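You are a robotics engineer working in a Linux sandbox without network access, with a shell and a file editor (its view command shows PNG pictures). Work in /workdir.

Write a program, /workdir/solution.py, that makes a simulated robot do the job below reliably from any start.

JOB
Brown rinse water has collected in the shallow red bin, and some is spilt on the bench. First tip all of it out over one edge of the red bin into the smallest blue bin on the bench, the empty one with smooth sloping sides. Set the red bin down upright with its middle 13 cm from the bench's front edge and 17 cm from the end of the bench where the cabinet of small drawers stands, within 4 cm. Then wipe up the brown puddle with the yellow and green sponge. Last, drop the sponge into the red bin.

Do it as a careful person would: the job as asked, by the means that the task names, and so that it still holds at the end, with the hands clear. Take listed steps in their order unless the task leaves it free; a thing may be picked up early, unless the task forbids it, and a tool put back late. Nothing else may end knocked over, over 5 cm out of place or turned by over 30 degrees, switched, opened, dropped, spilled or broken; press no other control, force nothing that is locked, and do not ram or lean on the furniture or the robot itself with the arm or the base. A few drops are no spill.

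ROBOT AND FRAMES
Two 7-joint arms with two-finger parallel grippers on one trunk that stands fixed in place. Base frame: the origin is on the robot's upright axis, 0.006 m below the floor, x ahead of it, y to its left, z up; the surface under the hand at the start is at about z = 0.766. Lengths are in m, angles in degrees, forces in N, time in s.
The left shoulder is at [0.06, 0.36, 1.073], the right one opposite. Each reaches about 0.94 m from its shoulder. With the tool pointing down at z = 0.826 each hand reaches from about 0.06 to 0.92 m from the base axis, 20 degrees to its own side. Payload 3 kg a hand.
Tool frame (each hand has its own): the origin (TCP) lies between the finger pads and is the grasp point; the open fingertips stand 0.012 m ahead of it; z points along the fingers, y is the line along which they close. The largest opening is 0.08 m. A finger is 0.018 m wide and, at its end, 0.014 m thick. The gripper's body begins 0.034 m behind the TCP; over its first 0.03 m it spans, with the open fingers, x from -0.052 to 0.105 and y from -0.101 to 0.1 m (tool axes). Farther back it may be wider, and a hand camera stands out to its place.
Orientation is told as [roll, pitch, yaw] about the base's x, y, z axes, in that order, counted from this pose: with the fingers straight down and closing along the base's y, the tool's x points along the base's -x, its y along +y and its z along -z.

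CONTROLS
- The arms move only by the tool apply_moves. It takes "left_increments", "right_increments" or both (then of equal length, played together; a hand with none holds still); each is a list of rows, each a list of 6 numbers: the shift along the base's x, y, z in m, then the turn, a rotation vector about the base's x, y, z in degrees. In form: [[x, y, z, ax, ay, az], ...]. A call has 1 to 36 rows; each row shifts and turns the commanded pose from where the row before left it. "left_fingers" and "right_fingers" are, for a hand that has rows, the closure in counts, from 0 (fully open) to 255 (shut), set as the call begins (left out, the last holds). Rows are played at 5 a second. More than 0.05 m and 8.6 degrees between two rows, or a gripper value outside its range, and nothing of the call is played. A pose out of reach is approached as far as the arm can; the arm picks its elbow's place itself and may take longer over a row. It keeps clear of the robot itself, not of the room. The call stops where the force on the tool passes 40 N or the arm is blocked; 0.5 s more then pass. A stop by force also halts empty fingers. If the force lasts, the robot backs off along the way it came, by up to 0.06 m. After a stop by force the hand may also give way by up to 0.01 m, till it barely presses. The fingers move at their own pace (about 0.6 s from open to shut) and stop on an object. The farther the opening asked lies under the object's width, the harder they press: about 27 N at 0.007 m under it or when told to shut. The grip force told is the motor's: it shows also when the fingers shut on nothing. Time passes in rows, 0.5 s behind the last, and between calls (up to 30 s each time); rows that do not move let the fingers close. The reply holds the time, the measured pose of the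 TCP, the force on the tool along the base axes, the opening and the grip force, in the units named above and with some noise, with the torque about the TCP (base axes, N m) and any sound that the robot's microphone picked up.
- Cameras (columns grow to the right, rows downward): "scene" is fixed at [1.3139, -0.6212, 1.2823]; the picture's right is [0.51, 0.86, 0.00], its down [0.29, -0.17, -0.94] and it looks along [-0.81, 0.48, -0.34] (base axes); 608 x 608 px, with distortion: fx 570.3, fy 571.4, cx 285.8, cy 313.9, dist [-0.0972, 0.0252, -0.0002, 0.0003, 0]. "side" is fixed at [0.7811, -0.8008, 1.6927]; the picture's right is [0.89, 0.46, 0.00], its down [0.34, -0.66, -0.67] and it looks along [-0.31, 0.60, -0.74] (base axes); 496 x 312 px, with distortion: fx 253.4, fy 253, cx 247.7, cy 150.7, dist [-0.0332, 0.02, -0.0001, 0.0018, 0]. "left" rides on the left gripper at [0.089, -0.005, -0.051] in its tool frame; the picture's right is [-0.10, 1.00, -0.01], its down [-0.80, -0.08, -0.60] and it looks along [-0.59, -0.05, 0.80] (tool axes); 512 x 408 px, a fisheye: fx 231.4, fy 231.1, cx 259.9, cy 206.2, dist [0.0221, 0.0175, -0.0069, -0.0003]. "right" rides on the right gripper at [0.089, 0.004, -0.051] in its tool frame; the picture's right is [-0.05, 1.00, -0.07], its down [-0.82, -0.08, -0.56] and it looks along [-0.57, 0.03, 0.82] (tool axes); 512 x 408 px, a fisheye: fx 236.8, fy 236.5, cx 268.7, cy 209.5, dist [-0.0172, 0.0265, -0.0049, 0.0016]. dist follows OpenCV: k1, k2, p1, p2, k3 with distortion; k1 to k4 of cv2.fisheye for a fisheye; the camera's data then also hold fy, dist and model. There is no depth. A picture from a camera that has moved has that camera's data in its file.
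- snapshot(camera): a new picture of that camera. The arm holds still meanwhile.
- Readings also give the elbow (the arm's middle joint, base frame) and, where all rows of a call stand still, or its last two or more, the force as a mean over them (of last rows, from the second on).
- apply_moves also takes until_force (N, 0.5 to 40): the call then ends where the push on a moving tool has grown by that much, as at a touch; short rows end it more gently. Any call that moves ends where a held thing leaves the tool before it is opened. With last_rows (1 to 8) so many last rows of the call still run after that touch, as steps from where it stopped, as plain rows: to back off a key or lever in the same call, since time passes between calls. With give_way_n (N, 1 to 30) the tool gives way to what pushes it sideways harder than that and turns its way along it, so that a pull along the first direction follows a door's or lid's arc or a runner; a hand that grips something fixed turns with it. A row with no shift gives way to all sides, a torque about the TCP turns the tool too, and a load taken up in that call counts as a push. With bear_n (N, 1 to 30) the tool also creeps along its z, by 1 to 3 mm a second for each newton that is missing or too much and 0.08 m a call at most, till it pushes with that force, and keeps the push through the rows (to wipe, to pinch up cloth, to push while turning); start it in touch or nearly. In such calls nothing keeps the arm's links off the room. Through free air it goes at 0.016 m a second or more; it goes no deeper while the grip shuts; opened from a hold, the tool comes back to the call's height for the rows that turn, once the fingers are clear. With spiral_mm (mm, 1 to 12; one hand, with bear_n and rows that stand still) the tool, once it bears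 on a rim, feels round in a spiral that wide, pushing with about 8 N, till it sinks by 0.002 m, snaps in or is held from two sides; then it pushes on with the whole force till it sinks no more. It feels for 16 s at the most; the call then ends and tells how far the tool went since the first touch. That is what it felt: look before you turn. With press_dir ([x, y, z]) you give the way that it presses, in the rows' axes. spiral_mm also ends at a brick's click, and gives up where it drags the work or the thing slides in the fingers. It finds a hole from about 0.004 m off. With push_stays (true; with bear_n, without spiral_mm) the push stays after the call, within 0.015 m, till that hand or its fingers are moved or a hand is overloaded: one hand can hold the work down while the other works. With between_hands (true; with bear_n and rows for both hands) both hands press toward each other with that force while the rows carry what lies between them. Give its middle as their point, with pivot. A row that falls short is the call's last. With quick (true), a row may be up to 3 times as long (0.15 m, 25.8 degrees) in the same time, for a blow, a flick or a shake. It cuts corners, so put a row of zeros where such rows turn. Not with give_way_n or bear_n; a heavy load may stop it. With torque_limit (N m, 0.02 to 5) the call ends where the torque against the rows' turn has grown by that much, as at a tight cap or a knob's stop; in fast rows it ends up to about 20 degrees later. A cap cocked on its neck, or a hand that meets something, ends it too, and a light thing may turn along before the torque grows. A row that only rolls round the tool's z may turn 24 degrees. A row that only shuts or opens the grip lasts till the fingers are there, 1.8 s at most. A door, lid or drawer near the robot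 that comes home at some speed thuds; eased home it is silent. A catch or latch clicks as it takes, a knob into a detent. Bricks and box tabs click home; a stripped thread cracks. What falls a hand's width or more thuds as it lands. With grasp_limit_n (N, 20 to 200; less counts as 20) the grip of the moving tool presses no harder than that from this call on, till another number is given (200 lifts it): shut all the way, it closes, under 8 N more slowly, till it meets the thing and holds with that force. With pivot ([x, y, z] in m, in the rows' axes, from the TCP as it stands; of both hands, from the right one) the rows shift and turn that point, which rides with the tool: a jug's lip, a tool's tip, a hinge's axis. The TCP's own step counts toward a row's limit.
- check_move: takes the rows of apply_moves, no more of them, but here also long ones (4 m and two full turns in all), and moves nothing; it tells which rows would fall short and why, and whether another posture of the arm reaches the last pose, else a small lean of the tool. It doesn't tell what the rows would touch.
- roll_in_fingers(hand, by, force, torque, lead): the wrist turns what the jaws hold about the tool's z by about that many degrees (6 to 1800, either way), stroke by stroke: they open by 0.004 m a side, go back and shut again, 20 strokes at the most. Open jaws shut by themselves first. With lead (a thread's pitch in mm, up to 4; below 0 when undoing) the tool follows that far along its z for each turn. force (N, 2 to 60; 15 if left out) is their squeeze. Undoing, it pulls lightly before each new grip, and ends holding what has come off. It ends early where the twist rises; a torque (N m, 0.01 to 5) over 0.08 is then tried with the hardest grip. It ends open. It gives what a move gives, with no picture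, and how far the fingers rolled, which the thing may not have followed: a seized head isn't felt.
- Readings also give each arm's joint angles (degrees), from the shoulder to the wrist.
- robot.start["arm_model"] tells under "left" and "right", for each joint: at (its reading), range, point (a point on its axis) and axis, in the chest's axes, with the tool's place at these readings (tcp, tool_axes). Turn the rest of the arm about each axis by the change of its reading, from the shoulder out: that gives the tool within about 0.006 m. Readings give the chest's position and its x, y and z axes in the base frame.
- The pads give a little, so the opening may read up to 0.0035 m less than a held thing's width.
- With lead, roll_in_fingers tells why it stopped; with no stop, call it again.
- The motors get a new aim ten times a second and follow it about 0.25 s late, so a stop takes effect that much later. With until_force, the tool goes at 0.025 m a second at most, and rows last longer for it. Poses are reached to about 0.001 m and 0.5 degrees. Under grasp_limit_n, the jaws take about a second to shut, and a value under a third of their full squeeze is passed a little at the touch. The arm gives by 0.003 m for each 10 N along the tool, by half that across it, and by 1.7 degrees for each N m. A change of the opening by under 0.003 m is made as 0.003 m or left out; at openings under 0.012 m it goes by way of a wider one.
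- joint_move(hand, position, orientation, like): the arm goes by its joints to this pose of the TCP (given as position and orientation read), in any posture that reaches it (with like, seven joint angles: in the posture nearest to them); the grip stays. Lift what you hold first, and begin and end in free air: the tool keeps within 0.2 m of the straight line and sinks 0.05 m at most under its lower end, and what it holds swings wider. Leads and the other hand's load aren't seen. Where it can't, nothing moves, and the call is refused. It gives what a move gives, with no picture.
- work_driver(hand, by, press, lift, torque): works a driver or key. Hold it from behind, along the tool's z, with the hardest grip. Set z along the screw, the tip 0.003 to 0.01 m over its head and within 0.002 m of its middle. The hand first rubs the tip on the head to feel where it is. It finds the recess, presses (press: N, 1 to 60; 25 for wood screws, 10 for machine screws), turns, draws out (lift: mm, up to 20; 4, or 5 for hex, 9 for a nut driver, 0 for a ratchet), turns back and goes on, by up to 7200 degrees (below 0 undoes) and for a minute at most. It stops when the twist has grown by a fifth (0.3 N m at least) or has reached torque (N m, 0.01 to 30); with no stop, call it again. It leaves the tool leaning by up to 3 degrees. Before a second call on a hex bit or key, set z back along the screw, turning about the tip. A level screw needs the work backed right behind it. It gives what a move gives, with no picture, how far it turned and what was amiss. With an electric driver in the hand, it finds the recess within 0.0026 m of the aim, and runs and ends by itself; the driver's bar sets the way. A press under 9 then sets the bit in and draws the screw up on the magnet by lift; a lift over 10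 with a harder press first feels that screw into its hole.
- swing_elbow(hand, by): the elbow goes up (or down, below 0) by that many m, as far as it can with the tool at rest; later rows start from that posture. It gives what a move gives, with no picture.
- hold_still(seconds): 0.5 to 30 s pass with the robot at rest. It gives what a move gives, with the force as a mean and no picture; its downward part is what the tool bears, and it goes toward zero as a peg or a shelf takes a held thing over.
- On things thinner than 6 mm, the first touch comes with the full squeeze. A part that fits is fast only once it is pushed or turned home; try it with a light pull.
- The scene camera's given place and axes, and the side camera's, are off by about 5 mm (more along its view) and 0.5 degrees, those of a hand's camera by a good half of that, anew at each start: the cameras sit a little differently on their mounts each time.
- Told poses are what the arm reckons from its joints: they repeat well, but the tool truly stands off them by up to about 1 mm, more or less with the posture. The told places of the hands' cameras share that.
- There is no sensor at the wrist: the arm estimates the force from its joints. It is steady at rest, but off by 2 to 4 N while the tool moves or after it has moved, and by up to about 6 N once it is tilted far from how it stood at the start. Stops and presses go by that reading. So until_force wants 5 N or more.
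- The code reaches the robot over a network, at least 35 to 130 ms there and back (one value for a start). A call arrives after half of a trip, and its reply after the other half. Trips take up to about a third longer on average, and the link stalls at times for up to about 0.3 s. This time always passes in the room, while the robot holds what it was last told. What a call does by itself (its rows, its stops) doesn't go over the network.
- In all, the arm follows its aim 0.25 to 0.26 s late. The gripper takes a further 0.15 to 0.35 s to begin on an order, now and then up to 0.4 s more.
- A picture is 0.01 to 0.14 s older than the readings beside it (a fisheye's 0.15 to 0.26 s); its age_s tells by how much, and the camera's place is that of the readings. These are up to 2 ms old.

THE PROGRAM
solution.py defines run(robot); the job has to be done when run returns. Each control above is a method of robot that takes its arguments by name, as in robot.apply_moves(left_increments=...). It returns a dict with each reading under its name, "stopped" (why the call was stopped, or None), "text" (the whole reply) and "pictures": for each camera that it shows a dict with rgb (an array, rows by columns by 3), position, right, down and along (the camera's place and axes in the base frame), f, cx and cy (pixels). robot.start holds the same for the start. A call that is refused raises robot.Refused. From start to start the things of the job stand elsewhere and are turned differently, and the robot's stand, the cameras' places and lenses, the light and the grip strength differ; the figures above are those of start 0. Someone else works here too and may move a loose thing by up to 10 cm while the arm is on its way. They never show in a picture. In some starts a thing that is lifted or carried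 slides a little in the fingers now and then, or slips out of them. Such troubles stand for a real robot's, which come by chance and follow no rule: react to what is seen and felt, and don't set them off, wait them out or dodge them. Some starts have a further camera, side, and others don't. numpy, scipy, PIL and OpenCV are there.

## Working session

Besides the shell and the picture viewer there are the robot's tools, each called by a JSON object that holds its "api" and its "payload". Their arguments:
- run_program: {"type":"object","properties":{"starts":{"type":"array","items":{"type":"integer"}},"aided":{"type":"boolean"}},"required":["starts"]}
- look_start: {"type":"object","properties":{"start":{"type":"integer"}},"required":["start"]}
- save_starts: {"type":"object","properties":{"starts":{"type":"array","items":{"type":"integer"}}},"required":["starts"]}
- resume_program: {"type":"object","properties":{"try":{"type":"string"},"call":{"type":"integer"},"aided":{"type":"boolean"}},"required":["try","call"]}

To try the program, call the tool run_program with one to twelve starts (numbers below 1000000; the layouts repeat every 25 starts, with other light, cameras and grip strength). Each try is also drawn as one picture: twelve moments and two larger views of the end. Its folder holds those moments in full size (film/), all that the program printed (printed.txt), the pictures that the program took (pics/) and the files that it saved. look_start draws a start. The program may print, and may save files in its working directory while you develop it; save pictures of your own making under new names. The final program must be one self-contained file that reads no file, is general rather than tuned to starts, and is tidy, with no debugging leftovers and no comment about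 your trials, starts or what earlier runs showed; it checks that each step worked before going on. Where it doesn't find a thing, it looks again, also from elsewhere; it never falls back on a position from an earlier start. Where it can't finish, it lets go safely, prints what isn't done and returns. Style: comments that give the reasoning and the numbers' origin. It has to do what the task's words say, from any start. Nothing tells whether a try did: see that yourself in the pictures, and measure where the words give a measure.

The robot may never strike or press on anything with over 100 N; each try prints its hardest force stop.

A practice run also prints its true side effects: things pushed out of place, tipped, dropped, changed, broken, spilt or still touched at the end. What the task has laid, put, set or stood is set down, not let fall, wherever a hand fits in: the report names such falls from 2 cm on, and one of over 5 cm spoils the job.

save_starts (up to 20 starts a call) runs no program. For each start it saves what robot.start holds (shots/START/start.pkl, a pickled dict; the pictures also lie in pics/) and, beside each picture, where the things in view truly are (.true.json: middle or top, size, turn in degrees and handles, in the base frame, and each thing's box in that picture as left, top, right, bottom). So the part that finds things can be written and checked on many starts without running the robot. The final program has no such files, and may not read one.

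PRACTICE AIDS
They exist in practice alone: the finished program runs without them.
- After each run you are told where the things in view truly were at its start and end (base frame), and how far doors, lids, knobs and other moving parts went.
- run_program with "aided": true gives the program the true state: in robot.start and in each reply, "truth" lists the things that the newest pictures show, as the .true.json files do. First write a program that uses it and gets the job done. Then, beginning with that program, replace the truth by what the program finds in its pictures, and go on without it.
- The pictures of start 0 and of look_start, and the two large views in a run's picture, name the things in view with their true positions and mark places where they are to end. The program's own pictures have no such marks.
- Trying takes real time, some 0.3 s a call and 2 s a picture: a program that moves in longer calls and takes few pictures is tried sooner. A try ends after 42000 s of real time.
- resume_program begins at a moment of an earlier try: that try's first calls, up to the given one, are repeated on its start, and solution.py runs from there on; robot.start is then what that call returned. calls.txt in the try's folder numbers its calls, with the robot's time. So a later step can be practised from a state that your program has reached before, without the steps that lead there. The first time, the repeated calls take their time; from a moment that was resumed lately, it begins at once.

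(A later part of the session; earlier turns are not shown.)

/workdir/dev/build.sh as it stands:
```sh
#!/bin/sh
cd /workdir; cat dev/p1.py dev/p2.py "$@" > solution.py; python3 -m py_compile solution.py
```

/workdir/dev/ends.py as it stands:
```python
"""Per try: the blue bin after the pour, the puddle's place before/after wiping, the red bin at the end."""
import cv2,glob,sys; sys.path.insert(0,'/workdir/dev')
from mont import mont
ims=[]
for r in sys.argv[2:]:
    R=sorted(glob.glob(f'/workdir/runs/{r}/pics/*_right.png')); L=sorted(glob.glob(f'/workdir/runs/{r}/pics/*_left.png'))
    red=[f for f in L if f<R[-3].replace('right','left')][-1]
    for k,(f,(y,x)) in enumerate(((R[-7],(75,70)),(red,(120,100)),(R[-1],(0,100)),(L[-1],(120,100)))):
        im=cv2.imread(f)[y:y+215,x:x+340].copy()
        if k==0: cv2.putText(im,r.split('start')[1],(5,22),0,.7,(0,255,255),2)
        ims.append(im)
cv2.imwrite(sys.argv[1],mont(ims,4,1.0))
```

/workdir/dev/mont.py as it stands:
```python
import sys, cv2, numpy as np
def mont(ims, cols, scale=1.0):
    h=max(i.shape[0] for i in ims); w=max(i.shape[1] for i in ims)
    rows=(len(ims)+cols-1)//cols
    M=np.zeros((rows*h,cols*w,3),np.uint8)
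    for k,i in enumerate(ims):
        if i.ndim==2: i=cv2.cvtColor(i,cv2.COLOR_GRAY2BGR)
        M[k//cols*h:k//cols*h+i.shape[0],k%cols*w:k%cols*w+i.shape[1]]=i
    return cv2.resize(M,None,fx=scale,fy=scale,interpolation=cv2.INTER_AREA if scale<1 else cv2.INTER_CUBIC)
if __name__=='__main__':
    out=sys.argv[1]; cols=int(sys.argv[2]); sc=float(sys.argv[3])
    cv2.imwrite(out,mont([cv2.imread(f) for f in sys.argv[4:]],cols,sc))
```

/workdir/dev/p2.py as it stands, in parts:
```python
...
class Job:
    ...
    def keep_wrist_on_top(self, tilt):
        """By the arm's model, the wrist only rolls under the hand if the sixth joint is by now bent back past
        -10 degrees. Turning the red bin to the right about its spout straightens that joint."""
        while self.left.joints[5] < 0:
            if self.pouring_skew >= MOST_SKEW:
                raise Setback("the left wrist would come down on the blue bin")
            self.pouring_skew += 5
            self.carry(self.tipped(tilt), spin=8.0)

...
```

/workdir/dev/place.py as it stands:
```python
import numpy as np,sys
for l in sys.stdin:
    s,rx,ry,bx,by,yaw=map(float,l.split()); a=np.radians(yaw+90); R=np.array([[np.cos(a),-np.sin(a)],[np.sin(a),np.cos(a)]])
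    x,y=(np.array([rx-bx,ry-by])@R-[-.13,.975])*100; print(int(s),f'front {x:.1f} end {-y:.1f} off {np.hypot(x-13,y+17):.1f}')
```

```bash
cd /workdir; sed -n 408,548p dev/p1.py
```

```text
        scores = cv2.filter2D(plan, -1, pattern, borderType=cv2.BORDER_CONSTANT)
        peak = np.unravel_index(scores.argmax(), scores.shape)
        if scores[peak] > best[0]:
            best = (scores[peak], upright(cells[peak] - Z * BLUE_HEIGHT, pose.yaw))
    score, guess = best
    if score < 0.76:  # 1 is a perfect match; a corner of a bigger crate gives up to 0.7
        return None
    rays = np.concatenate([view.outline(blob, convex=False) for blob in blobs(blue, 1000)])
    rays = rays[np.abs(covers(view, BLUE_BIN, guess, view.camera.at + rays)) < 10]
    if len(rays) < 30:
        return None
    fit = fit_shape(BLUE_BIN, [Sighting(view, rays)], guess)
    return fit.pose if fit.share > 0.65 else None


def shows_blue_corner(view, pose):
    """Whether the blue bin's front right corner, which the red bin above it leaves in sight, is where
    the pose has it. A shift of about 0.04 is noticed."""
    cell = 0.005
    points = pose.to_base(grid(np.arange(-0.22, -0.04, cell), np.arange(-0.32, -0.05, cell), BLUE_HEIGHT))
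    beside, pixels = covers(view, BLUE_BIN, pose, points), view.pixels(points)
    # Light that the bins throw tints the bench blue and the blue bin red, but hardly alters blueness.
    sure = view.clear & ~view.red & (view.blue == (view.blueness > 0.3))
    telling = sample(sure, pixels) & (np.abs(beside) > 6)
    wrong = ndimage.binary_opening(telling & (sample(view.blue, pixels) != (beside < 0)))
    return wrong.sum() * cell ** 2 < 3e-4 and (telling & (beside < 0)).sum() * cell ** 2 > 20e-4


def shows_water_in(view, blue_bin):
    """Whether brown water lies in the blue bin: so shallow, it hides the floor's blue in patches."""
    floor = grid(np.arange(-0.06, 0.061, 0.004), np.arange(-0.11, 0.111, 0.004), 0.005)
    return np.mean(~sample(view.blue, view.pixels(blue_bin.to_base(floor)))) > 0.03


def find_bench(views, bench_z):
    """The bench's frame, from the lines where its green meets the grey floor, or None.
    The cabinet of drawers stands at the end on the robot's left."""
    cell = 0.004
    cells = grid(np.arange(0.14, 1.15, cell), np.arange(-0.9, 0.95, cell), bench_z)
    fronts, ends = [], []
    for view in views:
        pixels = view.pixels(cells)
        plain = view.clear & (view.redness < 0.2) & (np.abs(view.blueness - view.redness - 0.05) < 0.35)
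        near = np.linalg.norm((cells - view.camera.at)[..., :2], axis=-1) < 0.55
        plain = ndimage.binary_erosion(sample(plain, pixels) & near, iterations=4)
        redness = ndimage.gaussian_filter(sample(view.redness, pixels), 1)
        for found, axis, inward in ((fronts, 0, 2), (ends, 1, -2)):
            inner, outer = np.roll(redness, -inward, axis), np.roll(redness, inward, axis)
            step = outer - inner  # about 0.2 at the edge, 0.1 where the bench glares
            crest = step == ndimage.maximum_filter1d(step, 5, axis)
            found.append(cells[plain & crest & (step > 0.07) & (inner < -0.05)])
    fronts, ends = np.concatenate(fronts), np.concatenate(ends)

    def lengths_in_line(offsets):
        """For each offset, the length of edge that was seen within 6 mm of it."""
        ordered = np.sort(offsets)
        return cell * (np.searchsorted(ordered, offsets + 0.006) - np.searchsorted(ordered, offsets - 0.006))

    if min(len(fronts), len(ends)) < 25:
        return None
    offsets = max((fronts @ turn(Z, yaw)[:, 0] for yaw in np.arange(-20, 20.1, 0.5)),
                  key=lambda each: lengths_in_line(each).max())
    edge = fronts[np.abs(offsets - offsets[lengths_in_line(offsets).argmax()]) < 0.01]
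    if np.ptp(edge[:, 1]) < 0.5:
        return None
    slope, x_at_axis = np.polyfit(edge[:, 1], edge[:, 0], 1)
    front = upright([x_at_axis, 0, bench_z], -np.degrees(np.arctan(slope)))
    back, along, _ = front.to_local(ends).T
    along = along[(back > 0) & (back < 0.6)]
    lengths = lengths_in_line(along)
    # The grey scale's side makes such a line as well, but the front edge runs on past that one.
    lines = along[lengths > max(0.12, 0.4 * lengths.max(initial=0))]
    if not len(lines) or cell * np.sum(front.to_local(edge)[:, 1] > lines.max() + 0.02) > 0.1:
        return None
    return front @ upright([0, np.median(lines[lines > lines.max() - 0.015]), 0])


def find_bare_spot(view, bench):
    """A point of the bench's front strip near the camera where the hand can go down: nothing within 0.05
    of the fingers and no bin within 0.14, which is more than the palm and the camera stand out. Or None."""
    cell = 0.005
    cells = grid(np.arange(0.015, 0.35, cell), np.arange(-1.6, -0.02, cell))
    points = bench.to_base(cells)
    pixels = view.pixels(points)
    redder, bluer = view.against_bench(bench)
    bare = view.clear & (np.abs(redder) < 0.13) & (np.abs(bluer) < 0.1)
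    free = ((ndimage.distance_transform_edt(sample(bare, pixels)) * cell > 0.05)
            & (ndimage.distance_transform_edt(~sample(view.blue | view.red, pixels)) * cell > 0.14)
            & (np.abs(cells[..., 0] - 0.1) < 0.05) & (cells[..., 1] < -0.1))
    if not free.any():
        return None
    return min(points[free], key=lambda point: np.linalg.norm(point - view.camera.at))


def find_brown(view, bench, sponge, faintest):
    """Patches of brown water, the largest first, each as points in the bench's frame. Against the
    bench a puddle is (0.11, -0.2); faintest is the share of that contrast which still counts."""
    cell = 0.002
    under = bench.to_local(view.camera.at)[1]
    cells = grid(np.arange(0.012, 0.3, cell), np.arange(under - 0.3, under + 0.3, cell))
    points = bench.to_base(cells)
    redder, bluer = view.against_bench(bench)
    brown = (redder - bluer > 0.31 * faintest) & (bluer < -0.12 * faintest) & (redder > 0) & ~view.red
    plan = sample(brown & view.clear & (view.rgb[..., 2] < 240), view.pixels(points))  # a glint has no hue
    if sponge is not None:
        plan &= covers(view, SPONGE + [0, 0.012, 0.012, 0], sponge, points) > 2  # squeezed, it bulges
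    plan = ndimage.binary_closing(ndimage.binary_opening(plan), iterations=4)  # bridges glints
    return [cells[blob] for blob in blobs(plan, 0.5e-4 / cell ** 2)]


class Clutter:
    """What stands on the bench around a place, from a picture taken above it. Seen from there, each
    thing covers its own foot and the bench behind it, so bench that shows is free all the way up."""
    CELL = 0.004

    def __init__(self, view, bench, blue_bin):
        self.blue_bin = blue_bin
        self.corner = Pose(bench.to_base([-0.2, bench.to_local(view.camera.at)[1] - 0.45, 0]), bench.axes)
        points = self.corner.to_base(grid(np.arange(0, 0.75, self.CELL), np.arange(0, 0.9, self.CELL)))
        pixels = view.pixels(points)
        known = sample(view.clear, pixels) & (bench.to_local(points)[..., 0] > 0.02)
        known &= covers(view, BLUE_BIN, blue_bin, points) > 5
        # The opening takes out ring gauges (0.03 wide) that mirror a crate's blue.
        crates = ndimage.binary_opening(known & sample(view.blue, pixels), iterations=5)
        redder, bluer = view.against_bench(bench)
        metal = ndimage.binary_opening(known & sample((bluer > 0.03) & (redder + bluer > 0.17), pixels))
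        self.crates = ndimage.distance_transform_edt(~crates) * self.CELL
        self.low_things = ndimage.distance_transform_edt(~metal) * self.CELL

    def _least(self, distances, points):
        index = np.round(self.corner.to_local(points).reshape(-1, 3)[:, :2] / self.CELL).astype(int)
        return distances[tuple(np.clip(index, 0, np.array(distances.shape) - 1).T)].min()

    def room_for_hand(self, tool):
        """The gap between a hand that works at bench level and the bins, which are taller."""
        points = tool.to_base(HAND_OUTLINE)
        to_rim = box_distance(self.blue_bin.to_local(points)[:, :2], BLUE_BIN[-1, 1:3], BLUE_BIN[-1, 3])
        return min(to_rim.min(), self._least(self.crates, points) - CRATE_BULGE)

    def room_on_bench(self, points):
        return self._least(self.low_things, points)
```

```bash
cd /workdir; python3 - <<'EOF'
s=open('dev/p2.py').read()
old='''        """By the arm's model, the wrist only rolls under the hand if the sixth joint is by now bent back past
        -10 degrees. Turning the red bin to the right about its spout straightens that joint."""'''
new='''        """By the arm's model, the wrist only rolls under the hand if the sixth joint is bent back past -10
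        at a tilt of 75. Turning the red bin to the right about its spout brings that joint forward again."""'''
assert old in s
open('dev/p2.py','w').write(s.replace(old,new))
EOF
sh dev/build.sh; cp solution.py dev/clean_v4.py; diff dev/clean_v3.py solution.py; awk 'length>120' solution.py; grep -nE "truth|open\(|pickle|import " solution.py
```

```text
647c647,648
<         With the upper arm about upright these two share an axis, so the rest of the arm hardly moves."""
---
>         With the upper arm about upright these two share an axis, so the rest of the arm hardly moves. Exactly
>         upright is a singular posture, which the robot may keep; it is then asked again a little farther out."""
649,655c650,655
<         self._read(self.robot.joint_move(hand=self.side, position=self.pose.at.tolist(), orientation=self.orientation,
<                                          like=[first + third + lead, second, -lead, *others]))
< 
<     @property
<     def wrist_is_on_top(self):
<         """The wrist stands off the tool's axis in the direction that the last joint's angle tells."""
<         return (self.pose.axes @ turn(Z, self.joints[6]) @ X)[2] > 0
---
>         like = [first + third + lead, second, -lead, *others]
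>         for ahead in (0.0, 0.02, 0.02):
>             self._read(self.robot.joint_move(hand=self.side, position=(self.pose.at + X * ahead).tolist(),
>                                              orientation=self.orientation, like=like))
>             if self.joints[2] < -0.7 * lead:
>                 break
703a704
> MOST_SKEW = 20.0  # of the red bin against the blue one: the stream then still falls within the mouth
718c719
<         self.red_grip, self.sponge_top = NEAR_WALL_GRIP, "green"
---
>         self.red_grip, self.pouring_skew, self.sponge_top = NEAR_WALL_GRIP, 0.0, "green"
883c884
<         axes = self.blue_bin.axes @ turn(X, -tilt)
---
>         axes = self.blue_bin.axes @ turn(Z, -self.pouring_skew) @ turn(X, -tilt)
895a897,905
>     def keep_wrist_on_top(self, tilt):
>         """By the arm's model, the wrist only rolls under the hand if the sixth joint is bent back past -10
>         at a tilt of 75. Turning the red bin to the right about its spout brings that joint forward again."""
>         while self.left.joints[5] < 0:
>             if self.pouring_skew >= MOST_SKEW:
>                 raise Setback("the left wrist would come down on the blue bin")
>             self.pouring_skew += 5
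>             self.carry(self.tipped(tilt), spin=8.0)
> 
910,913c920
<         if not self.left.wrist_is_on_top:
<             self.tip(0, rate=12.0)
<             self.set_down(self.red_bin)
<             raise Setback("the left wrist would come down on the blue bin")
---
>         self.keep_wrist_on_top(75)
7:import re
8:from dataclasses import dataclass
10:import cv2
11:import numpy as np
12:from scipy import ndimage
13:from scipy.optimize import least_squares
14:from scipy.spatial.transform import Rotation
```

{"api": "run_program", "payload": {"starts": [81020,81008,81009,81011,81012,81015,81017,81021,81003,81013,81018,82045]}}

```text
start 81020: the program ran to its end; ended at 221 s after 117 calls; force stops 0; side effects: none; picture: runs/050_start81020/film.png
truly, at the start (base frame, m): red reject bin middle [0.585, 0.38, 0.803], turned 94.0 degrees; small blue parts bin middle [0.599, -0.006, 0.831], turned -77.0 degrees; packing bench front top [0.619, -0.41, 0.766], turned -90.0 degrees; sponge middle [0.646, -0.46, 0.782]
truly, at the end (base frame, m): red reject bin middle [0.614, 0.391, 0.803], turned 90.0 degrees; small blue parts bin middle [0.599, -0.006, 0.831], turned -77.0 degrees; packing bench front top [0.619, -0.41, 0.766], turned -90.0 degrees; sponge middle [0.617, 0.33, 0.786]; ring gauge middle [0.761, -0.436, 0.773], turned -93.0 degrees; tare key middle [0.744, 0.298, 0.83], slid to -0.0 (shut 0.0, open 0.002); scale power key middle [0.742, 0.252, 0.83], slid to -0.0 (shut 0.0, open 0.002); no-go ring gauge middle [0.806, -0.509, 0.773], turned -47.0 degrees; steel shaft middle [0.915, -0.224, 0.784], turned -7.0 degrees; parts scale middle [0.849, 0.342, 0.811], turned -94.0 degrees; steel shaft middle [0.941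, -0.242, 0.784], turned -6.0 degrees; dull steel blank middle [0.932, -0.476, 0.799], turned -21.0 degrees; steel shaft middle [0.965, -0.392, 0.798], turned -21.0 degrees; nylon shaft rest middle [0.948, -0.434, 0.785], turned -111.0 degrees; steel shaft middle [0.945, -0.203, 0.784], turned 0.0 degrees; steel shaft middle [0.921, -0.141, 0.788], turned 3.0 degrees
truly, parts that move: tare key slides from 0 (shut) to 2 (open) mm: -0 at the start, -0 to -0 on the way, -0 at the end; scale power key slides from 0 (shut) to 2 (open) mm: -0 at the start, -0 to -0 on the way, -0 at the end
Trying to tip the water into the blue bin: the left hand stopped in row 10 (left hand): the held thing left the tool; the commanded pose is now the measured one.
The job is done.

start 81008: the program ran to its end; ended at 179 s after 92 calls; force stops 0; side effects: none; picture: runs/050_start81008/film.png
truly, at the start (base frame, m): red reject bin middle [0.574, 0.369, 0.8], turned -81.0 degrees; small blue parts bin middle [0.528, -0.074, 0.827], turned -88.0 degrees; packing bench front top [0.51, -0.423, 0.762], turned -93.0 degrees; sponge middle [0.456, -0.494, 0.778]
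truly, at the end (base frame, m): red reject bin middle [0.539, 0.378, 0.8], turned -92.0 degrees; small blue parts bin middle [0.528, -0.074, 0.827], turned -88.0 degrees; packing bench front top [0.51, -0.423, 0.762], turned -93.0 degrees; sponge middle [0.538, 0.313, 0.782]; ring gauge middle [0.63, -0.371, 0.769], turned -99.0 degrees; tare key middle [0.755, 0.277, 0.826], slid to -0.0 (shut 0.0, open 0.002); no-go ring gauge middle [0.719, -0.543, 0.769], turned -74.0 degrees; scale power key middle [0.747, 0.231, 0.826], slid to -0.0 (shut 0.0, open 0.002); steel shaft middle [0.814, -0.249, 0.781], turned -10.0 degrees; steel shaft middle [0.84, -0.269, 0.781], turned -8.0 degrees; steel shaft middle [0.845, -0.23, 0.781], turned -3.0 degrees; steel shaft middle [0.824, -0.168, 0.785], turned 0.0 degrees; steel shaft middle [0.848, -0.214, 0.781], turned -5.0 degrees; steel shaft middle [0.856, -0.199, 0.786], turned -4.0 degrees; steel shaft middle [0.857, -0.158, 0.79], turned -3.0 degrees; steel shaft middle [0.863, -0.179, 0.781], turned 8.0 degrees
truly, parts that move: tare key slides from 0 (shut) to 2 (open) mm: -0 at the start, -0 to -0 on the way, -0 at the end; scale power key slides from 0 (shut) to 2 (open) mm: -0 at the start, -0 to -0 on the way, -0 at the end
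The job is done.

start 81009: the program ran to its end; ended at 184 s after 93 calls; force stops 0; side effects: none; picture: runs/050_start81009/film.png
truly, at the start (base frame, m): red reject bin middle [0.563, 0.344, 0.791], turned 110.0 degrees; small blue parts bin middle [0.581, -0.071, 0.819], turned -90.0 degrees; packing bench front top [0.563, -0.428, 0.754], turned -93.0 degrees; sponge middle [0.594, -0.538, 0.77]; ring gauge middle [0.694, -0.404, 0.761], turned -92.0 degrees; tare key middle [0.77, 0.264, 0.818], slid to -0.0 (shut 0.0, open 0.002)
truly, at the end (base frame, m): red reject bin middle [0.6, 0.374, 0.791], turned 87.0 degrees; small blue parts bin middle [0.581, -0.071, 0.819], turned -90.0 degrees; packing bench front top [0.563, -0.428, 0.754], turned -93.0 degrees; sponge middle [0.598, 0.312, 0.774]; ring gauge middle [0.694, -0.404, 0.761], turned -92.0 degrees; no-go ring gauge middle [0.722, -0.455, 0.761], turned -100.0 degrees; tare key middle [0.77, 0.264, 0.818], slid to -0.0 (shut 0.0, open 0.002); scale power key middle [0.78, 0.219, 0.818], slid to -0.0 (shut 0.0, open 0.002); steel shaft middle [0.868, -0.257, 0.772], turned -10.0 degrees; parts scale middle [0.859, 0.335, 0.799], turned -77.0 degrees; steel shaft middle [0.894, -0.278, 0.772], turned -9.0 degrees; steel shaft middle [0.899, -0.238, 0.772], turned -3.0 degrees; steel shaft middle [0.879, -0.176, 0.777], turned 0.0 degrees; steel shaft middle [0.902, -0.223, 0.772], turned -6.0 degrees; steel shaft middle [0.937, -0.449, 0.786], turned 6.0 degrees; steel shaft middle [0.911, -0.208, 0.777], turned -5.0 degrees
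truly, parts that move: tare key slides from 0 (shut) to 2 (open) mm: -0 at the start, -0 to -0 on the way, -0 at the end; scale power key slides from 0 (shut) to 2 (open) mm: -0 at the start, -0 to -0 on the way, -0 at the end
The job is done.

start 81011: the program ran to its end; ended at 181 s after 94 calls; force stops 0; side effects: none; picture: runs/050_start81011/film.png
truly, at the start (base frame, m): red reject bin middle [0.608, 0.42, 0.788], turned -91.0 degrees; small blue parts bin middle [0.614, 0.006, 0.816], turned 95.0 degrees; packing bench front top [0.633, -0.399, 0.751], turned -89.0 degrees; sponge middle [0.708, -0.51, 0.767]
truly, at the end (base frame, m): red reject bin middle [0.604, 0.403, 0.788], turned -89.0 degrees; small blue parts bin middle [0.614, 0.006, 0.816], turned 95.0 degrees; packing bench front top [0.633, -0.399, 0.751], turned -89.0 degrees; sponge middle [0.607, 0.342, 0.771]; ring gauge middle [0.783, -0.388, 0.758], turned -40.0 degrees; tare key middle [0.777, 0.305, 0.815], slid to -0.0 (shut 0.0, open 0.002); no-go ring gauge middle [0.86, -0.456, 0.758], turned -43.0 degrees; scale power key middle [0.78, 0.259, 0.815], slid to -0.0 (shut 0.0, open 0.002); steel shaft middle [0.923, -0.204, 0.769], turned -6.0 degrees; steel shaft middle [0.95, -0.222, 0.769], turned -4.0 degrees; parts scale middle [0.877, 0.36, 0.796], turned -87.0 degrees; steel shaft middle [0.952, -0.183, 0.769], turned 1.0 degrees; steel shaft middle [0.927, -0.122, 0.773], turned 4.0 degrees; steel shaft middle [0.955, -0.167, 0.769], turned -1.0 degrees; steel shaft middle [0.961, -0.151, 0.774], turned 0.0 degrees; steel shaft middle [0.967, -0.131, 0.769], turned 12.0 degrees
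truly, parts that move: tare key slides from 0 (shut) to 2 (open) mm: -0 at the start, -0 to -0 on the way, -0 at the end; scale power key slides from 0 (shut) to 2 (open) mm: -0 at the start, -0 to -0 on the way, -0 at the end
The job is done.

start 81012: the program ran to its end; ended at 191 s after 94 calls; force stops 0; side effects: none; picture: runs/050_start81012/film.png
truly, at the start (base frame, m): red reject bin middle [0.576, 0.392, 0.799], turned 83.0 degrees; small blue parts bin middle [0.534, -0.039, 0.826], turned -90.0 degrees; packing bench front top [0.522, -0.39, 0.762], turned -92.0 degrees; sponge middle [0.56, -0.467, 0.778]; tare key middle [0.75, 0.354, 0.826], slid to -0.0 (shut 0.0, open 0.002); scale power key middle [0.742, 0.309, 0.826], slid to -0.0 (shut 0.0, open 0.002)
truly, at the end (base frame, m): red reject bin middle [0.542, 0.418, 0.799], turned 88.0 degrees; small blue parts bin middle [0.534, -0.039, 0.826], turned -90.0 degrees; packing bench front top [0.522, -0.39, 0.762], turned -92.0 degrees; sponge middle [0.543, 0.362, 0.782]; ring gauge middle [0.659, -0.346, 0.768], turned -122.0 degrees; no-go ring gauge middle [0.674, -0.509, 0.768], turned -62.0 degrees; tare key middle [0.75, 0.354, 0.826], slid to -0.0 (shut 0.0, open 0.002); scale power key middle [0.742, 0.309, 0.826], slid to -0.0 (shut 0.0, open 0.002); steel shaft middle [0.823, -0.213, 0.78], turned -9.0 degrees; steel shaft middle [0.849, -0.232, 0.78], turned -7.0 degrees; steel shaft middle [0.853, -0.193, 0.78], turned -2.0 degrees; steel shaft middle [0.831, -0.131, 0.784], turned 1.0 degrees; steel shaft middle [0.856, -0.177, 0.78], turned -4.0 degrees; dull steel blank middle [0.871, -0.473, 0.795], turned -25.0 degrees; steel shaft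 middle [0.864, -0.162, 0.785], turned -3.0 degrees; steel shaft middle [0.909, -0.392, 0.794], turned -25.0 degrees
truly, parts that move: tare key slides from 0 (shut) to 2 (open) mm: -0 at the start, -0 to -0 on the way, -0 at the end; scale power key slides from 0 (shut) to 2 (open) mm: -0 at the start, -0 to -0 on the way, -0 at the end
The job is done.

start 81015: the program ran to its end; ended at 186 s after 93 calls; force stops 0; side effects: none; picture: runs/050_start81015/film.png
truly, at the start (base frame, m): red reject bin middle [0.56, 0.346, 0.799], turned -90.0 degrees; small blue parts bin middle [0.545, -0.083, 0.827], turned -90.0 degrees; packing bench front top [0.521, -0.436, 0.762], turned -95.0 degrees; sponge middle [0.44, -0.462, 0.778]
truly, at the end (base frame, m): red reject bin middle [0.578, 0.365, 0.799], turned -95.0 degrees; small blue parts bin middle [0.545, -0.083, 0.827], turned -90.0 degrees; packing bench front top [0.521, -0.436, 0.762], turned -95.0 degrees; sponge middle [0.581, 0.302, 0.782]; ring gauge middle [0.639, -0.433, 0.769], turned -75.0 degrees; scale power key middle [0.736, 0.363, 0.826], slid to -0.0 (shut 0.0, open 0.002); no-go ring gauge middle [0.673, -0.538, 0.769], turned -39.0 degrees; tare key middle [0.775, 0.387, 0.826], slid to -0.0 (shut 0.0, open 0.002); steel shaft middle [0.83, -0.273, 0.78], turned -12.0 degrees; steel shaft middle [0.855, -0.294, 0.78], turned -10.0 degrees; steel shaft middle [0.861, -0.255, 0.78], turned -5.0 degrees; steel shaft middle [0.843, -0.192, 0.785], turned -2.0 degrees; parts scale middle [0.87, 0.325, 0.807], turned -149.0 degrees; steel shaft middle [0.865, -0.239, 0.78], turned -7.0 degrees; steel shaft middle [0.874, -0.224, 0.785], turned -6.0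 degrees; dull steel blank middle [0.885, -0.537, 0.795], turned -26.0 degrees
truly, parts that move: scale power key slides from 0 (shut) to 2 (open) mm: -0 at the start, -0 to -0 on the way, -0 at the end; tare key slides from 0 (shut) to 2 (open) mm: -0 at the start, -0 to -0 on the way, -0 at the end
Trying to wipe up the puddle: the sponge has left the fingers.
The job is done.

start 81017: the program ran to its end; ended at 182 s after 95 calls; force stops 0; side effects: none; picture: runs/050_start81017/film.png
truly, at the start (base frame, m): red reject bin middle [0.505, 0.48, 0.795], turned -76.0 degrees; small blue parts bin middle [0.545, 0.052, 0.823], turned -83.0 degrees; packing bench front top [0.575, -0.311, 0.758], turned -86.0 degrees; sponge middle [0.606, -0.433, 0.774]; tare key middle [0.689, 0.376, 0.822], slid to -0.0 (shut 0.0, open 0.002)
truly, at the end (base frame, m): red reject bin middle [0.508, 0.488, 0.795], turned -86.0 degrees; small blue parts bin middle [0.545, 0.052, 0.823], turned -83.0 degrees; packing bench front top [0.575, -0.311, 0.758], turned -86.0 degrees; sponge middle [0.515, 0.445, 0.778]; ring gauge middle [0.695, -0.267, 0.765], turned -31.0 degrees; no-go ring gauge middle [0.761, -0.388, 0.765], turned -67.0 degrees; tare key middle [0.689, 0.376, 0.822], slid to -0.0 (shut 0.0, open 0.002); scale power key middle [0.7, 0.332, 0.822], slid to -0.0 (shut 0.0, open 0.002); steel shaft middle [0.855, -0.103, 0.776], turned -3.0 degrees; steel shaft middle [0.904, -0.268, 0.79], turned 23.0 degrees; steel shaft middle [0.883, -0.12, 0.776], turned -1.0 degrees; parts scale middle [0.775, 0.45, 0.803], turned -75.0 degrees; steel shaft middle [0.884, -0.08, 0.776], turned 4.0 degrees; steel shaft middle [0.856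, -0.02, 0.781], turned 7.0 degrees; steel shaft middle [0.885, -0.064, 0.776], turned 2.0 degrees; nylon shaft rest middle [0.922, -0.309, 0.777], turned -67.0 degrees
truly, parts that move: tare key slides from 0 (shut) to 2 (open) mm: -0 at the start, -0 to -0 on the way, -0 at the end; scale power key slides from 0 (shut) to 2 (open) mm: -0 at the start, -0 to -0 on the way, -0 at the end
The job is done.

start 81021: the program ran to its end; ended at 192 s after 96 calls; force stops 0; side effects: none; picture: runs/050_start81021/film.png
truly, at the start (base frame, m): red reject bin middle [0.576, 0.376, 0.791], turned 82.0 degrees; small blue parts bin middle [0.619, -0.027, 0.819], turned -83.0 degrees; packing bench front top [0.642, -0.382, 0.754], turned -87.0 degrees; sponge middle [0.684, -0.492, 0.77]
truly, at the end (base frame, m): red reject bin middle [0.593, 0.423, 0.791], turned 93.0 degrees; small blue parts bin middle [0.619, -0.027, 0.819], turned -83.0 degrees; packing bench front top [0.642, -0.382, 0.754], turned -87.0 degrees; sponge middle [0.596, 0.366, 0.774]; ring gauge middle [0.761, -0.39, 0.761], turned -42.0 degrees; no-go ring gauge middle [0.771, -0.468, 0.761], turned -103.0 degrees; steel shaft middle [0.954, -0.343, 0.786], turned 8.0 degrees; tare key middle [0.832, 0.324, 0.818], slid to -0.0 (shut 0.0, open 0.002); steel shaft middle [0.928, -0.181, 0.772], turned -5.0 degrees; steel shaft middle [0.955, -0.199, 0.772], turned -3.0 degrees; nylon shaft rest middle [0.96, -0.387, 0.773], turned -82.0 degrees; scale power key middle [0.846, 0.28, 0.818], slid to -0.0 (shut 0.0, open 0.002); dull steel blank middle [0.966, -0.432, 0.787], turned 8.0 degrees; steel shaft middle [0.957, -0.159, 0.772], turned 2.0 degrees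; steel shaft middle [0.93, -0.099, 0.777], turned 6.0 degrees; steel shaft middle [0.958, -0.143, 0.772], turned 0.0 degrees
truly, parts that move: tare key slides from 0 (shut) to 2 (open) mm: -0 at the start, -0 to -0 on the way, -0 at the end; scale power key slides from 0 (shut) to 2 (open) mm: -0 at the start, -0 to -0 on the way, -0 at the end
The job is done.

start 81003: the program ran to its end; ended at 184 s after 93 calls; force stops 0; side effects: none; picture: runs/050_start81003/film.png
truly, at the start (base frame, m): red reject bin middle [0.528, 0.437, 0.799], turned -75.0 degrees; small blue parts bin middle [0.524, 0.026, 0.827], turned -79.0 degrees; packing bench front top [0.574, -0.374, 0.762], turned -85.0 degrees; sponge middle [0.558, -0.536, 0.778]; tare key middle [0.702, 0.35, 0.826], slid to -0.0 (shut 0.0, open 0.002); scale power key middle [0.712, 0.305, 0.826], slid to -0.0 (shut 0.0, open 0.002); blue shaft crate middle [0.862, -0.02, 0.842], turned -85.0 degrees
truly, at the end (base frame, m): red reject bin middle [0.491, 0.428, 0.799], turned -85.0 degrees; small blue parts bin middle [0.524, 0.026, 0.827], turned -79.0 degrees; packing bench front top [0.574, -0.374, 0.762], turned -85.0 degrees; sponge middle [0.502, 0.369, 0.782]; no-go ring gauge middle [0.707, -0.389, 0.769], turned -122.0 degrees; ring gauge middle [0.783, -0.304, 0.769], turned -80.0 degrees; tare key middle [0.702, 0.35, 0.826], slid to -0.0 (shut 0.0, open 0.002); scale power key middle [0.712, 0.305, 0.826], slid to -0.0 (shut 0.0, open 0.002); steel shaft middle [0.85, -0.16, 0.78], turned -2.0 degrees; steel shaft middle [0.879, -0.176, 0.78], turned 0.0 degrees; steel shaft middle [0.878, -0.136, 0.78], turned 5.0 degrees; steel shaft middle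 [0.849, -0.077, 0.784], turned 8.0 degrees; parts scale middle [0.79, 0.422, 0.807], turned -77.0 degrees; steel shaft middle [0.942, -0.316, 0.794], turned 27.0 degrees; steel shaft middle [0.885, -0.104, 0.785], turned 4.0 degrees; steel shaft middle [0.88, -0.064, 0.79], turned 5.0 degrees
truly, parts that move: tare key slides from 0 (shut) to 2 (open) mm: -0 at the start, -0 to -0 on the way, -0 at the end; scale power key slides from 0 (shut) to 2 (open) mm: -0 at the start, -0 to -0 on the way, -0 at the end
The job is done.

start 81013: the program ran to its end; ended at 184 s after 94 calls; force stops 0; side effects: none; picture: runs/050_start81013/film.png
truly, at the start (base frame, m): red reject bin middle [0.587, 0.302, 0.798], turned 110.0 degrees; small blue parts bin middle [0.598, -0.065, 0.826], turned -89.0 degrees; packing bench front top [0.604, -0.408, 0.761], turned -90.0 degrees; sponge middle [0.518, -0.453, 0.777]; tare key middle [0.812, 0.282, 0.825], slid to -0.0 (shut 0.0, open 0.002); scale power key middle [0.834, 0.242, 0.825], slid to -0.0 (shut 0.0, open 0.002)
truly, at the end (base frame, m): red reject bin middle [0.584, 0.395, 0.798], turned 91.0 degrees; small blue parts bin middle [0.598, -0.065, 0.826], turned -89.0 degrees; packing bench front top [0.604, -0.408, 0.761], turned -90.0 degrees; sponge middle [0.584, 0.335, 0.781]; ring gauge middle [0.733, -0.36, 0.768], turned -138.0 degrees; no-go ring gauge middle [0.757, -0.412, 0.768], turned -43.0 degrees; tare key middle [0.812, 0.282, 0.825], slid to -0.0 (shut 0.0, open 0.002); steel shaft middle [0.898, -0.219, 0.779], turned -7.0 degrees; steel shaft middle [0.925, -0.238, 0.779], turned -5.0 degrees; scale power key middle [0.834, 0.242, 0.825], slid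 to -0.0 (shut 0.0, open 0.002); steel shaft middle [0.928, -0.198, 0.779], turned 0.0 degrees; steel shaft middle [0.904, -0.137, 0.784], turned 3.0 degrees; steel shaft middle [0.93, -0.182, 0.779], turned -2.0 degrees; parts scale middle [0.877, 0.375, 0.806], turned -61.0 degrees; steel shaft middle [0.937, -0.167, 0.785], turned -1.0 degrees; steel shaft middle [0.936, -0.126, 0.789], turned 0.0 degrees
truly, parts that move: tare key slides from 0 (shut) to 2 (open) mm: -0 at the start, -0 to -0 on the way, -0 at the end; scale power key slides from 0 (shut) to 2 (open) mm: -0 at the start, -0 to -0 on the way, -0 at the end
The job is done.

start 81018: the program ran to its end; ended at 184 s after 93 calls; force stops 0; side effects: none; picture: runs/050_start81018/film.png
truly, at the start (base frame, m): red reject bin middle [0.561, 0.255, 0.801], turned -112.0 degrees; small blue parts bin middle [0.54, -0.097, 0.828], turned -96.0 degrees; packing bench front top [0.517, -0.449, 0.764], turned -93.0 degrees; sponge middle [0.489, -0.612, 0.78]; scale power key middle [0.74, 0.189, 0.828], slid to -0.0 (shut 0.0, open 0.002); tare key middle [0.742, 0.235, 0.828], slid to -0.0 (shut 0.0, open 0.002)
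truly, at the end (base frame, m): red reject bin middle [0.553, 0.357, 0.801], turned -93.0 degrees; small blue parts bin middle [0.54, -0.097, 0.828], turned -96.0 degrees; packing bench front top [0.517, -0.449, 0.764], turned -93.0 degrees; sponge middle [0.555, 0.3, 0.784]; no-go ring gauge middle [0.654, -0.506, 0.77], turned -131.0 degrees; ring gauge middle [0.707, -0.427, 0.77], turned -131.0 degrees; tare key middle [0.742, 0.235, 0.828], slid to -0.0 (shut 0.0, open 0.002); scale power key middle [0.74, 0.189, 0.828], slid to -0.0 (shut 0.0, open 0.002); steel shaft middle [0.822, -0.278, 0.782], turned -10.0 degrees; steel shaft middle [0.847, -0.299, 0.782], turned -9.0 degrees; steel shaft middle [0.853, -0.259, 0.782], turned -3.0 degrees; steel shaft middle [0.884, -0.425, 0.796], turned -6.0 degrees; steel shaft middle [0.832, -0.197, 0.786], turned 0.0 degrees; steel shaft middle [0.856, -0.244, 0.782], turned -6.0 degrees; parts scale middle [0.847, 0.279, 0.808], turned -93.0 degrees; dull steel blank middle [0.875, -0.514, 0.797], turned -6.0 degrees
truly, parts that move: scale power key slides from 0 (shut) to 2 (open) mm: -0 at the start, -0 to -0 on the way, -0 at the end; tare key slides from 0 (shut) to 2 (open) mm: -0 at the start, -0 to -0 on the way, -0 at the end
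The job is done.

start 82045: the program ran to its end; ended at 188 s after 95 calls; force stops 0; side effects: none; picture: runs/050_start82045/film.png
truly, at the start (base frame, m): red reject bin middle [0.585, 0.38, 0.796], turned 94.0 degrees; small blue parts bin middle [0.599, -0.007, 0.823], turned -77.0 degrees; packing bench front top [0.619, -0.41, 0.758], turned -90.0 degrees; sponge middle [0.646, -0.46, 0.774]; tare key middle [0.745, 0.298, 0.822], slid to -0.0 (shut 0.0, open 0.002); scale power key middle [0.742, 0.252, 0.822], slid to -0.0 (shut 0.0, open 0.002)
truly, at the end (base frame, m): red reject bin middle [0.61, 0.394, 0.796], turned 90.0 degrees; small blue parts bin middle [0.599, -0.007, 0.823], turned -77.0 degrees; packing bench front top [0.619, -0.41, 0.758], turned -90.0 degrees; sponge middle [0.61, 0.335, 0.778]; ring gauge middle [0.761, -0.437, 0.765], turned -93.0 degrees; tare key middle [0.745, 0.298, 0.822], slid to -0.0 (shut 0.0, open 0.002); scale power key middle [0.742, 0.252, 0.822], slid to -0.0 (shut 0.0, open 0.002); no-go ring gauge middle [0.806, -0.509, 0.765], turned -47.0 degrees; steel shaft middle [0.915, -0.224, 0.777], turned -7.0 degrees; parts scale middle [0.85, 0.342, 0.803], turned -94.0 degrees; dull steel blank middle [0.932, -0.476, 0.792], turned -21.0 degrees; steel shaft middle [0.941, -0.243, 0.777], turned -6.0 degrees; steel shaft middle [0.965, -0.392, 0.791], turned -21.0 degrees; nylon shaft rest middle [0.948, -0.434, 0.777], turned -111.0 degrees; steel shaft middle [0.945, -0.203, 0.777], turned 0.0 degrees; steel shaft middle [0.921, -0.142, 0.781], turned 3.0 degrees
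truly, parts that move: tare key slides from 0 (shut) to 2 (open) mm: -0 at the start, -0 to -0 on the way, -0 at the end; scale power key slides from 0 (shut) to 2 (open) mm: -0 at the start, -0 to -0 on the way, -0 at the end
The job is done.
```

```bash
cd /workdir; python3 dev/place.py <<'EOF'
81020 0.614 0.391 0.619 -0.41 -90
81008 0.539 0.378 0.51 -0.423 -93
81009 0.6 0.374 0.563 -0.428 -93
81011 0.604 0.403 0.633 -0.399 -89
81012 0.542 0.418 0.522 -0.39 -92
81015 0.578 0.365 0.521 -0.436 -95
81017 0.508 0.488 0.575 -0.311 -86
81021 0.593 0.423 0.642 -0.382 -87
81003 0.491 0.428 0.574 -0.374 -85
81013 0.584 0.395 0.604 -0.408 -90
81018 0.553 0.357 0.517 -0.449 -93
82045 0.61 0.394 0.619 -0.41 -90
EOF
python3 dev/ends.py /tmp/a.png 050_start81020 050_start81008 050_start81009 050_start81011 050_start81012 050_start81015; python3 dev/ends.py /tmp/b.png 050_start81017 050_start81021 050_start81003 050_start81013 050_start81018 050_start82045; ls runs/050_start81015/pics | grep png | tr '\n' ' '; sed -n '52,80p' runs/050_start81015/calls.txt | tr '\n' ';'; cmp solution.py runs/050_start81015/solution.py && echo same
```

```text
81020 front 12.5 end 17.4 off 0.6
81008 front 11.7 end 17.4 off 1.3
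81009 front 12.5 end 17.2 off 0.5
81011 front 11.5 end 17.3 off 1.5
81012 front 12.2 end 16.7 off 0.9
81015 front 11.7 end 17.2 off 1.3
81017 front 11.9 end 17.3 off 1.2
81021 front 12.3 end 16.9 off 0.7
81003 front 11.7 end 16.9 off 1.3
81013 front 11.0 end 17.2 off 2.0
81018 front 12.4 end 16.8 off 0.6
82045 front 12.1 end 17.1 off 0.9
000_left.png 000_right.png 000_scene.png 000_side.png 002_left.png 005_right.png 014_right.png 018_left.png 020_left.png 025_left.png 028_left.png 035_left.png 038_left.png 041_right.png 042_left.png 051_right.png 052_left.png 056_right.png 066_left.png 068_right.png 071_right.png 073_right.png 080_right.png 091_right.png 100_right.png 104_left.png 110_left.png 116_left.png 118_left.png 52 108.9 s snapshot;53 114.2 s apply_moves;54 114.2 s snapshot;55 116.3 s apply_moves;56 116.4 s snapshot;57 118.2 s apply_moves;58 120.8 s apply_moves;59 121.7 s apply_moves;60 124.1 s apply_moves;61 126.9 s apply_moves;62 127.0 s snapshot;63 128.2 s apply_moves;64 130.0 s apply_moves;65 131.4 s apply_moves;66 136.8 s apply_moves;67 142.2 s apply_moves;68 143.4 s apply_moves;69 145.3 s apply_moves;70 145.4 s snapshot;71 146.7 s apply_moves;72 148.5 s apply_moves;73 150.1 s apply_moves;74 155.1 s apply_moves;75 160.0 s apply_moves;76 161.2 s apply_moves;77 163.2 s apply_moves;78 163.3 s snapshot;79 164.9 s apply_moves;80 166.1 s apply_moves;same
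```

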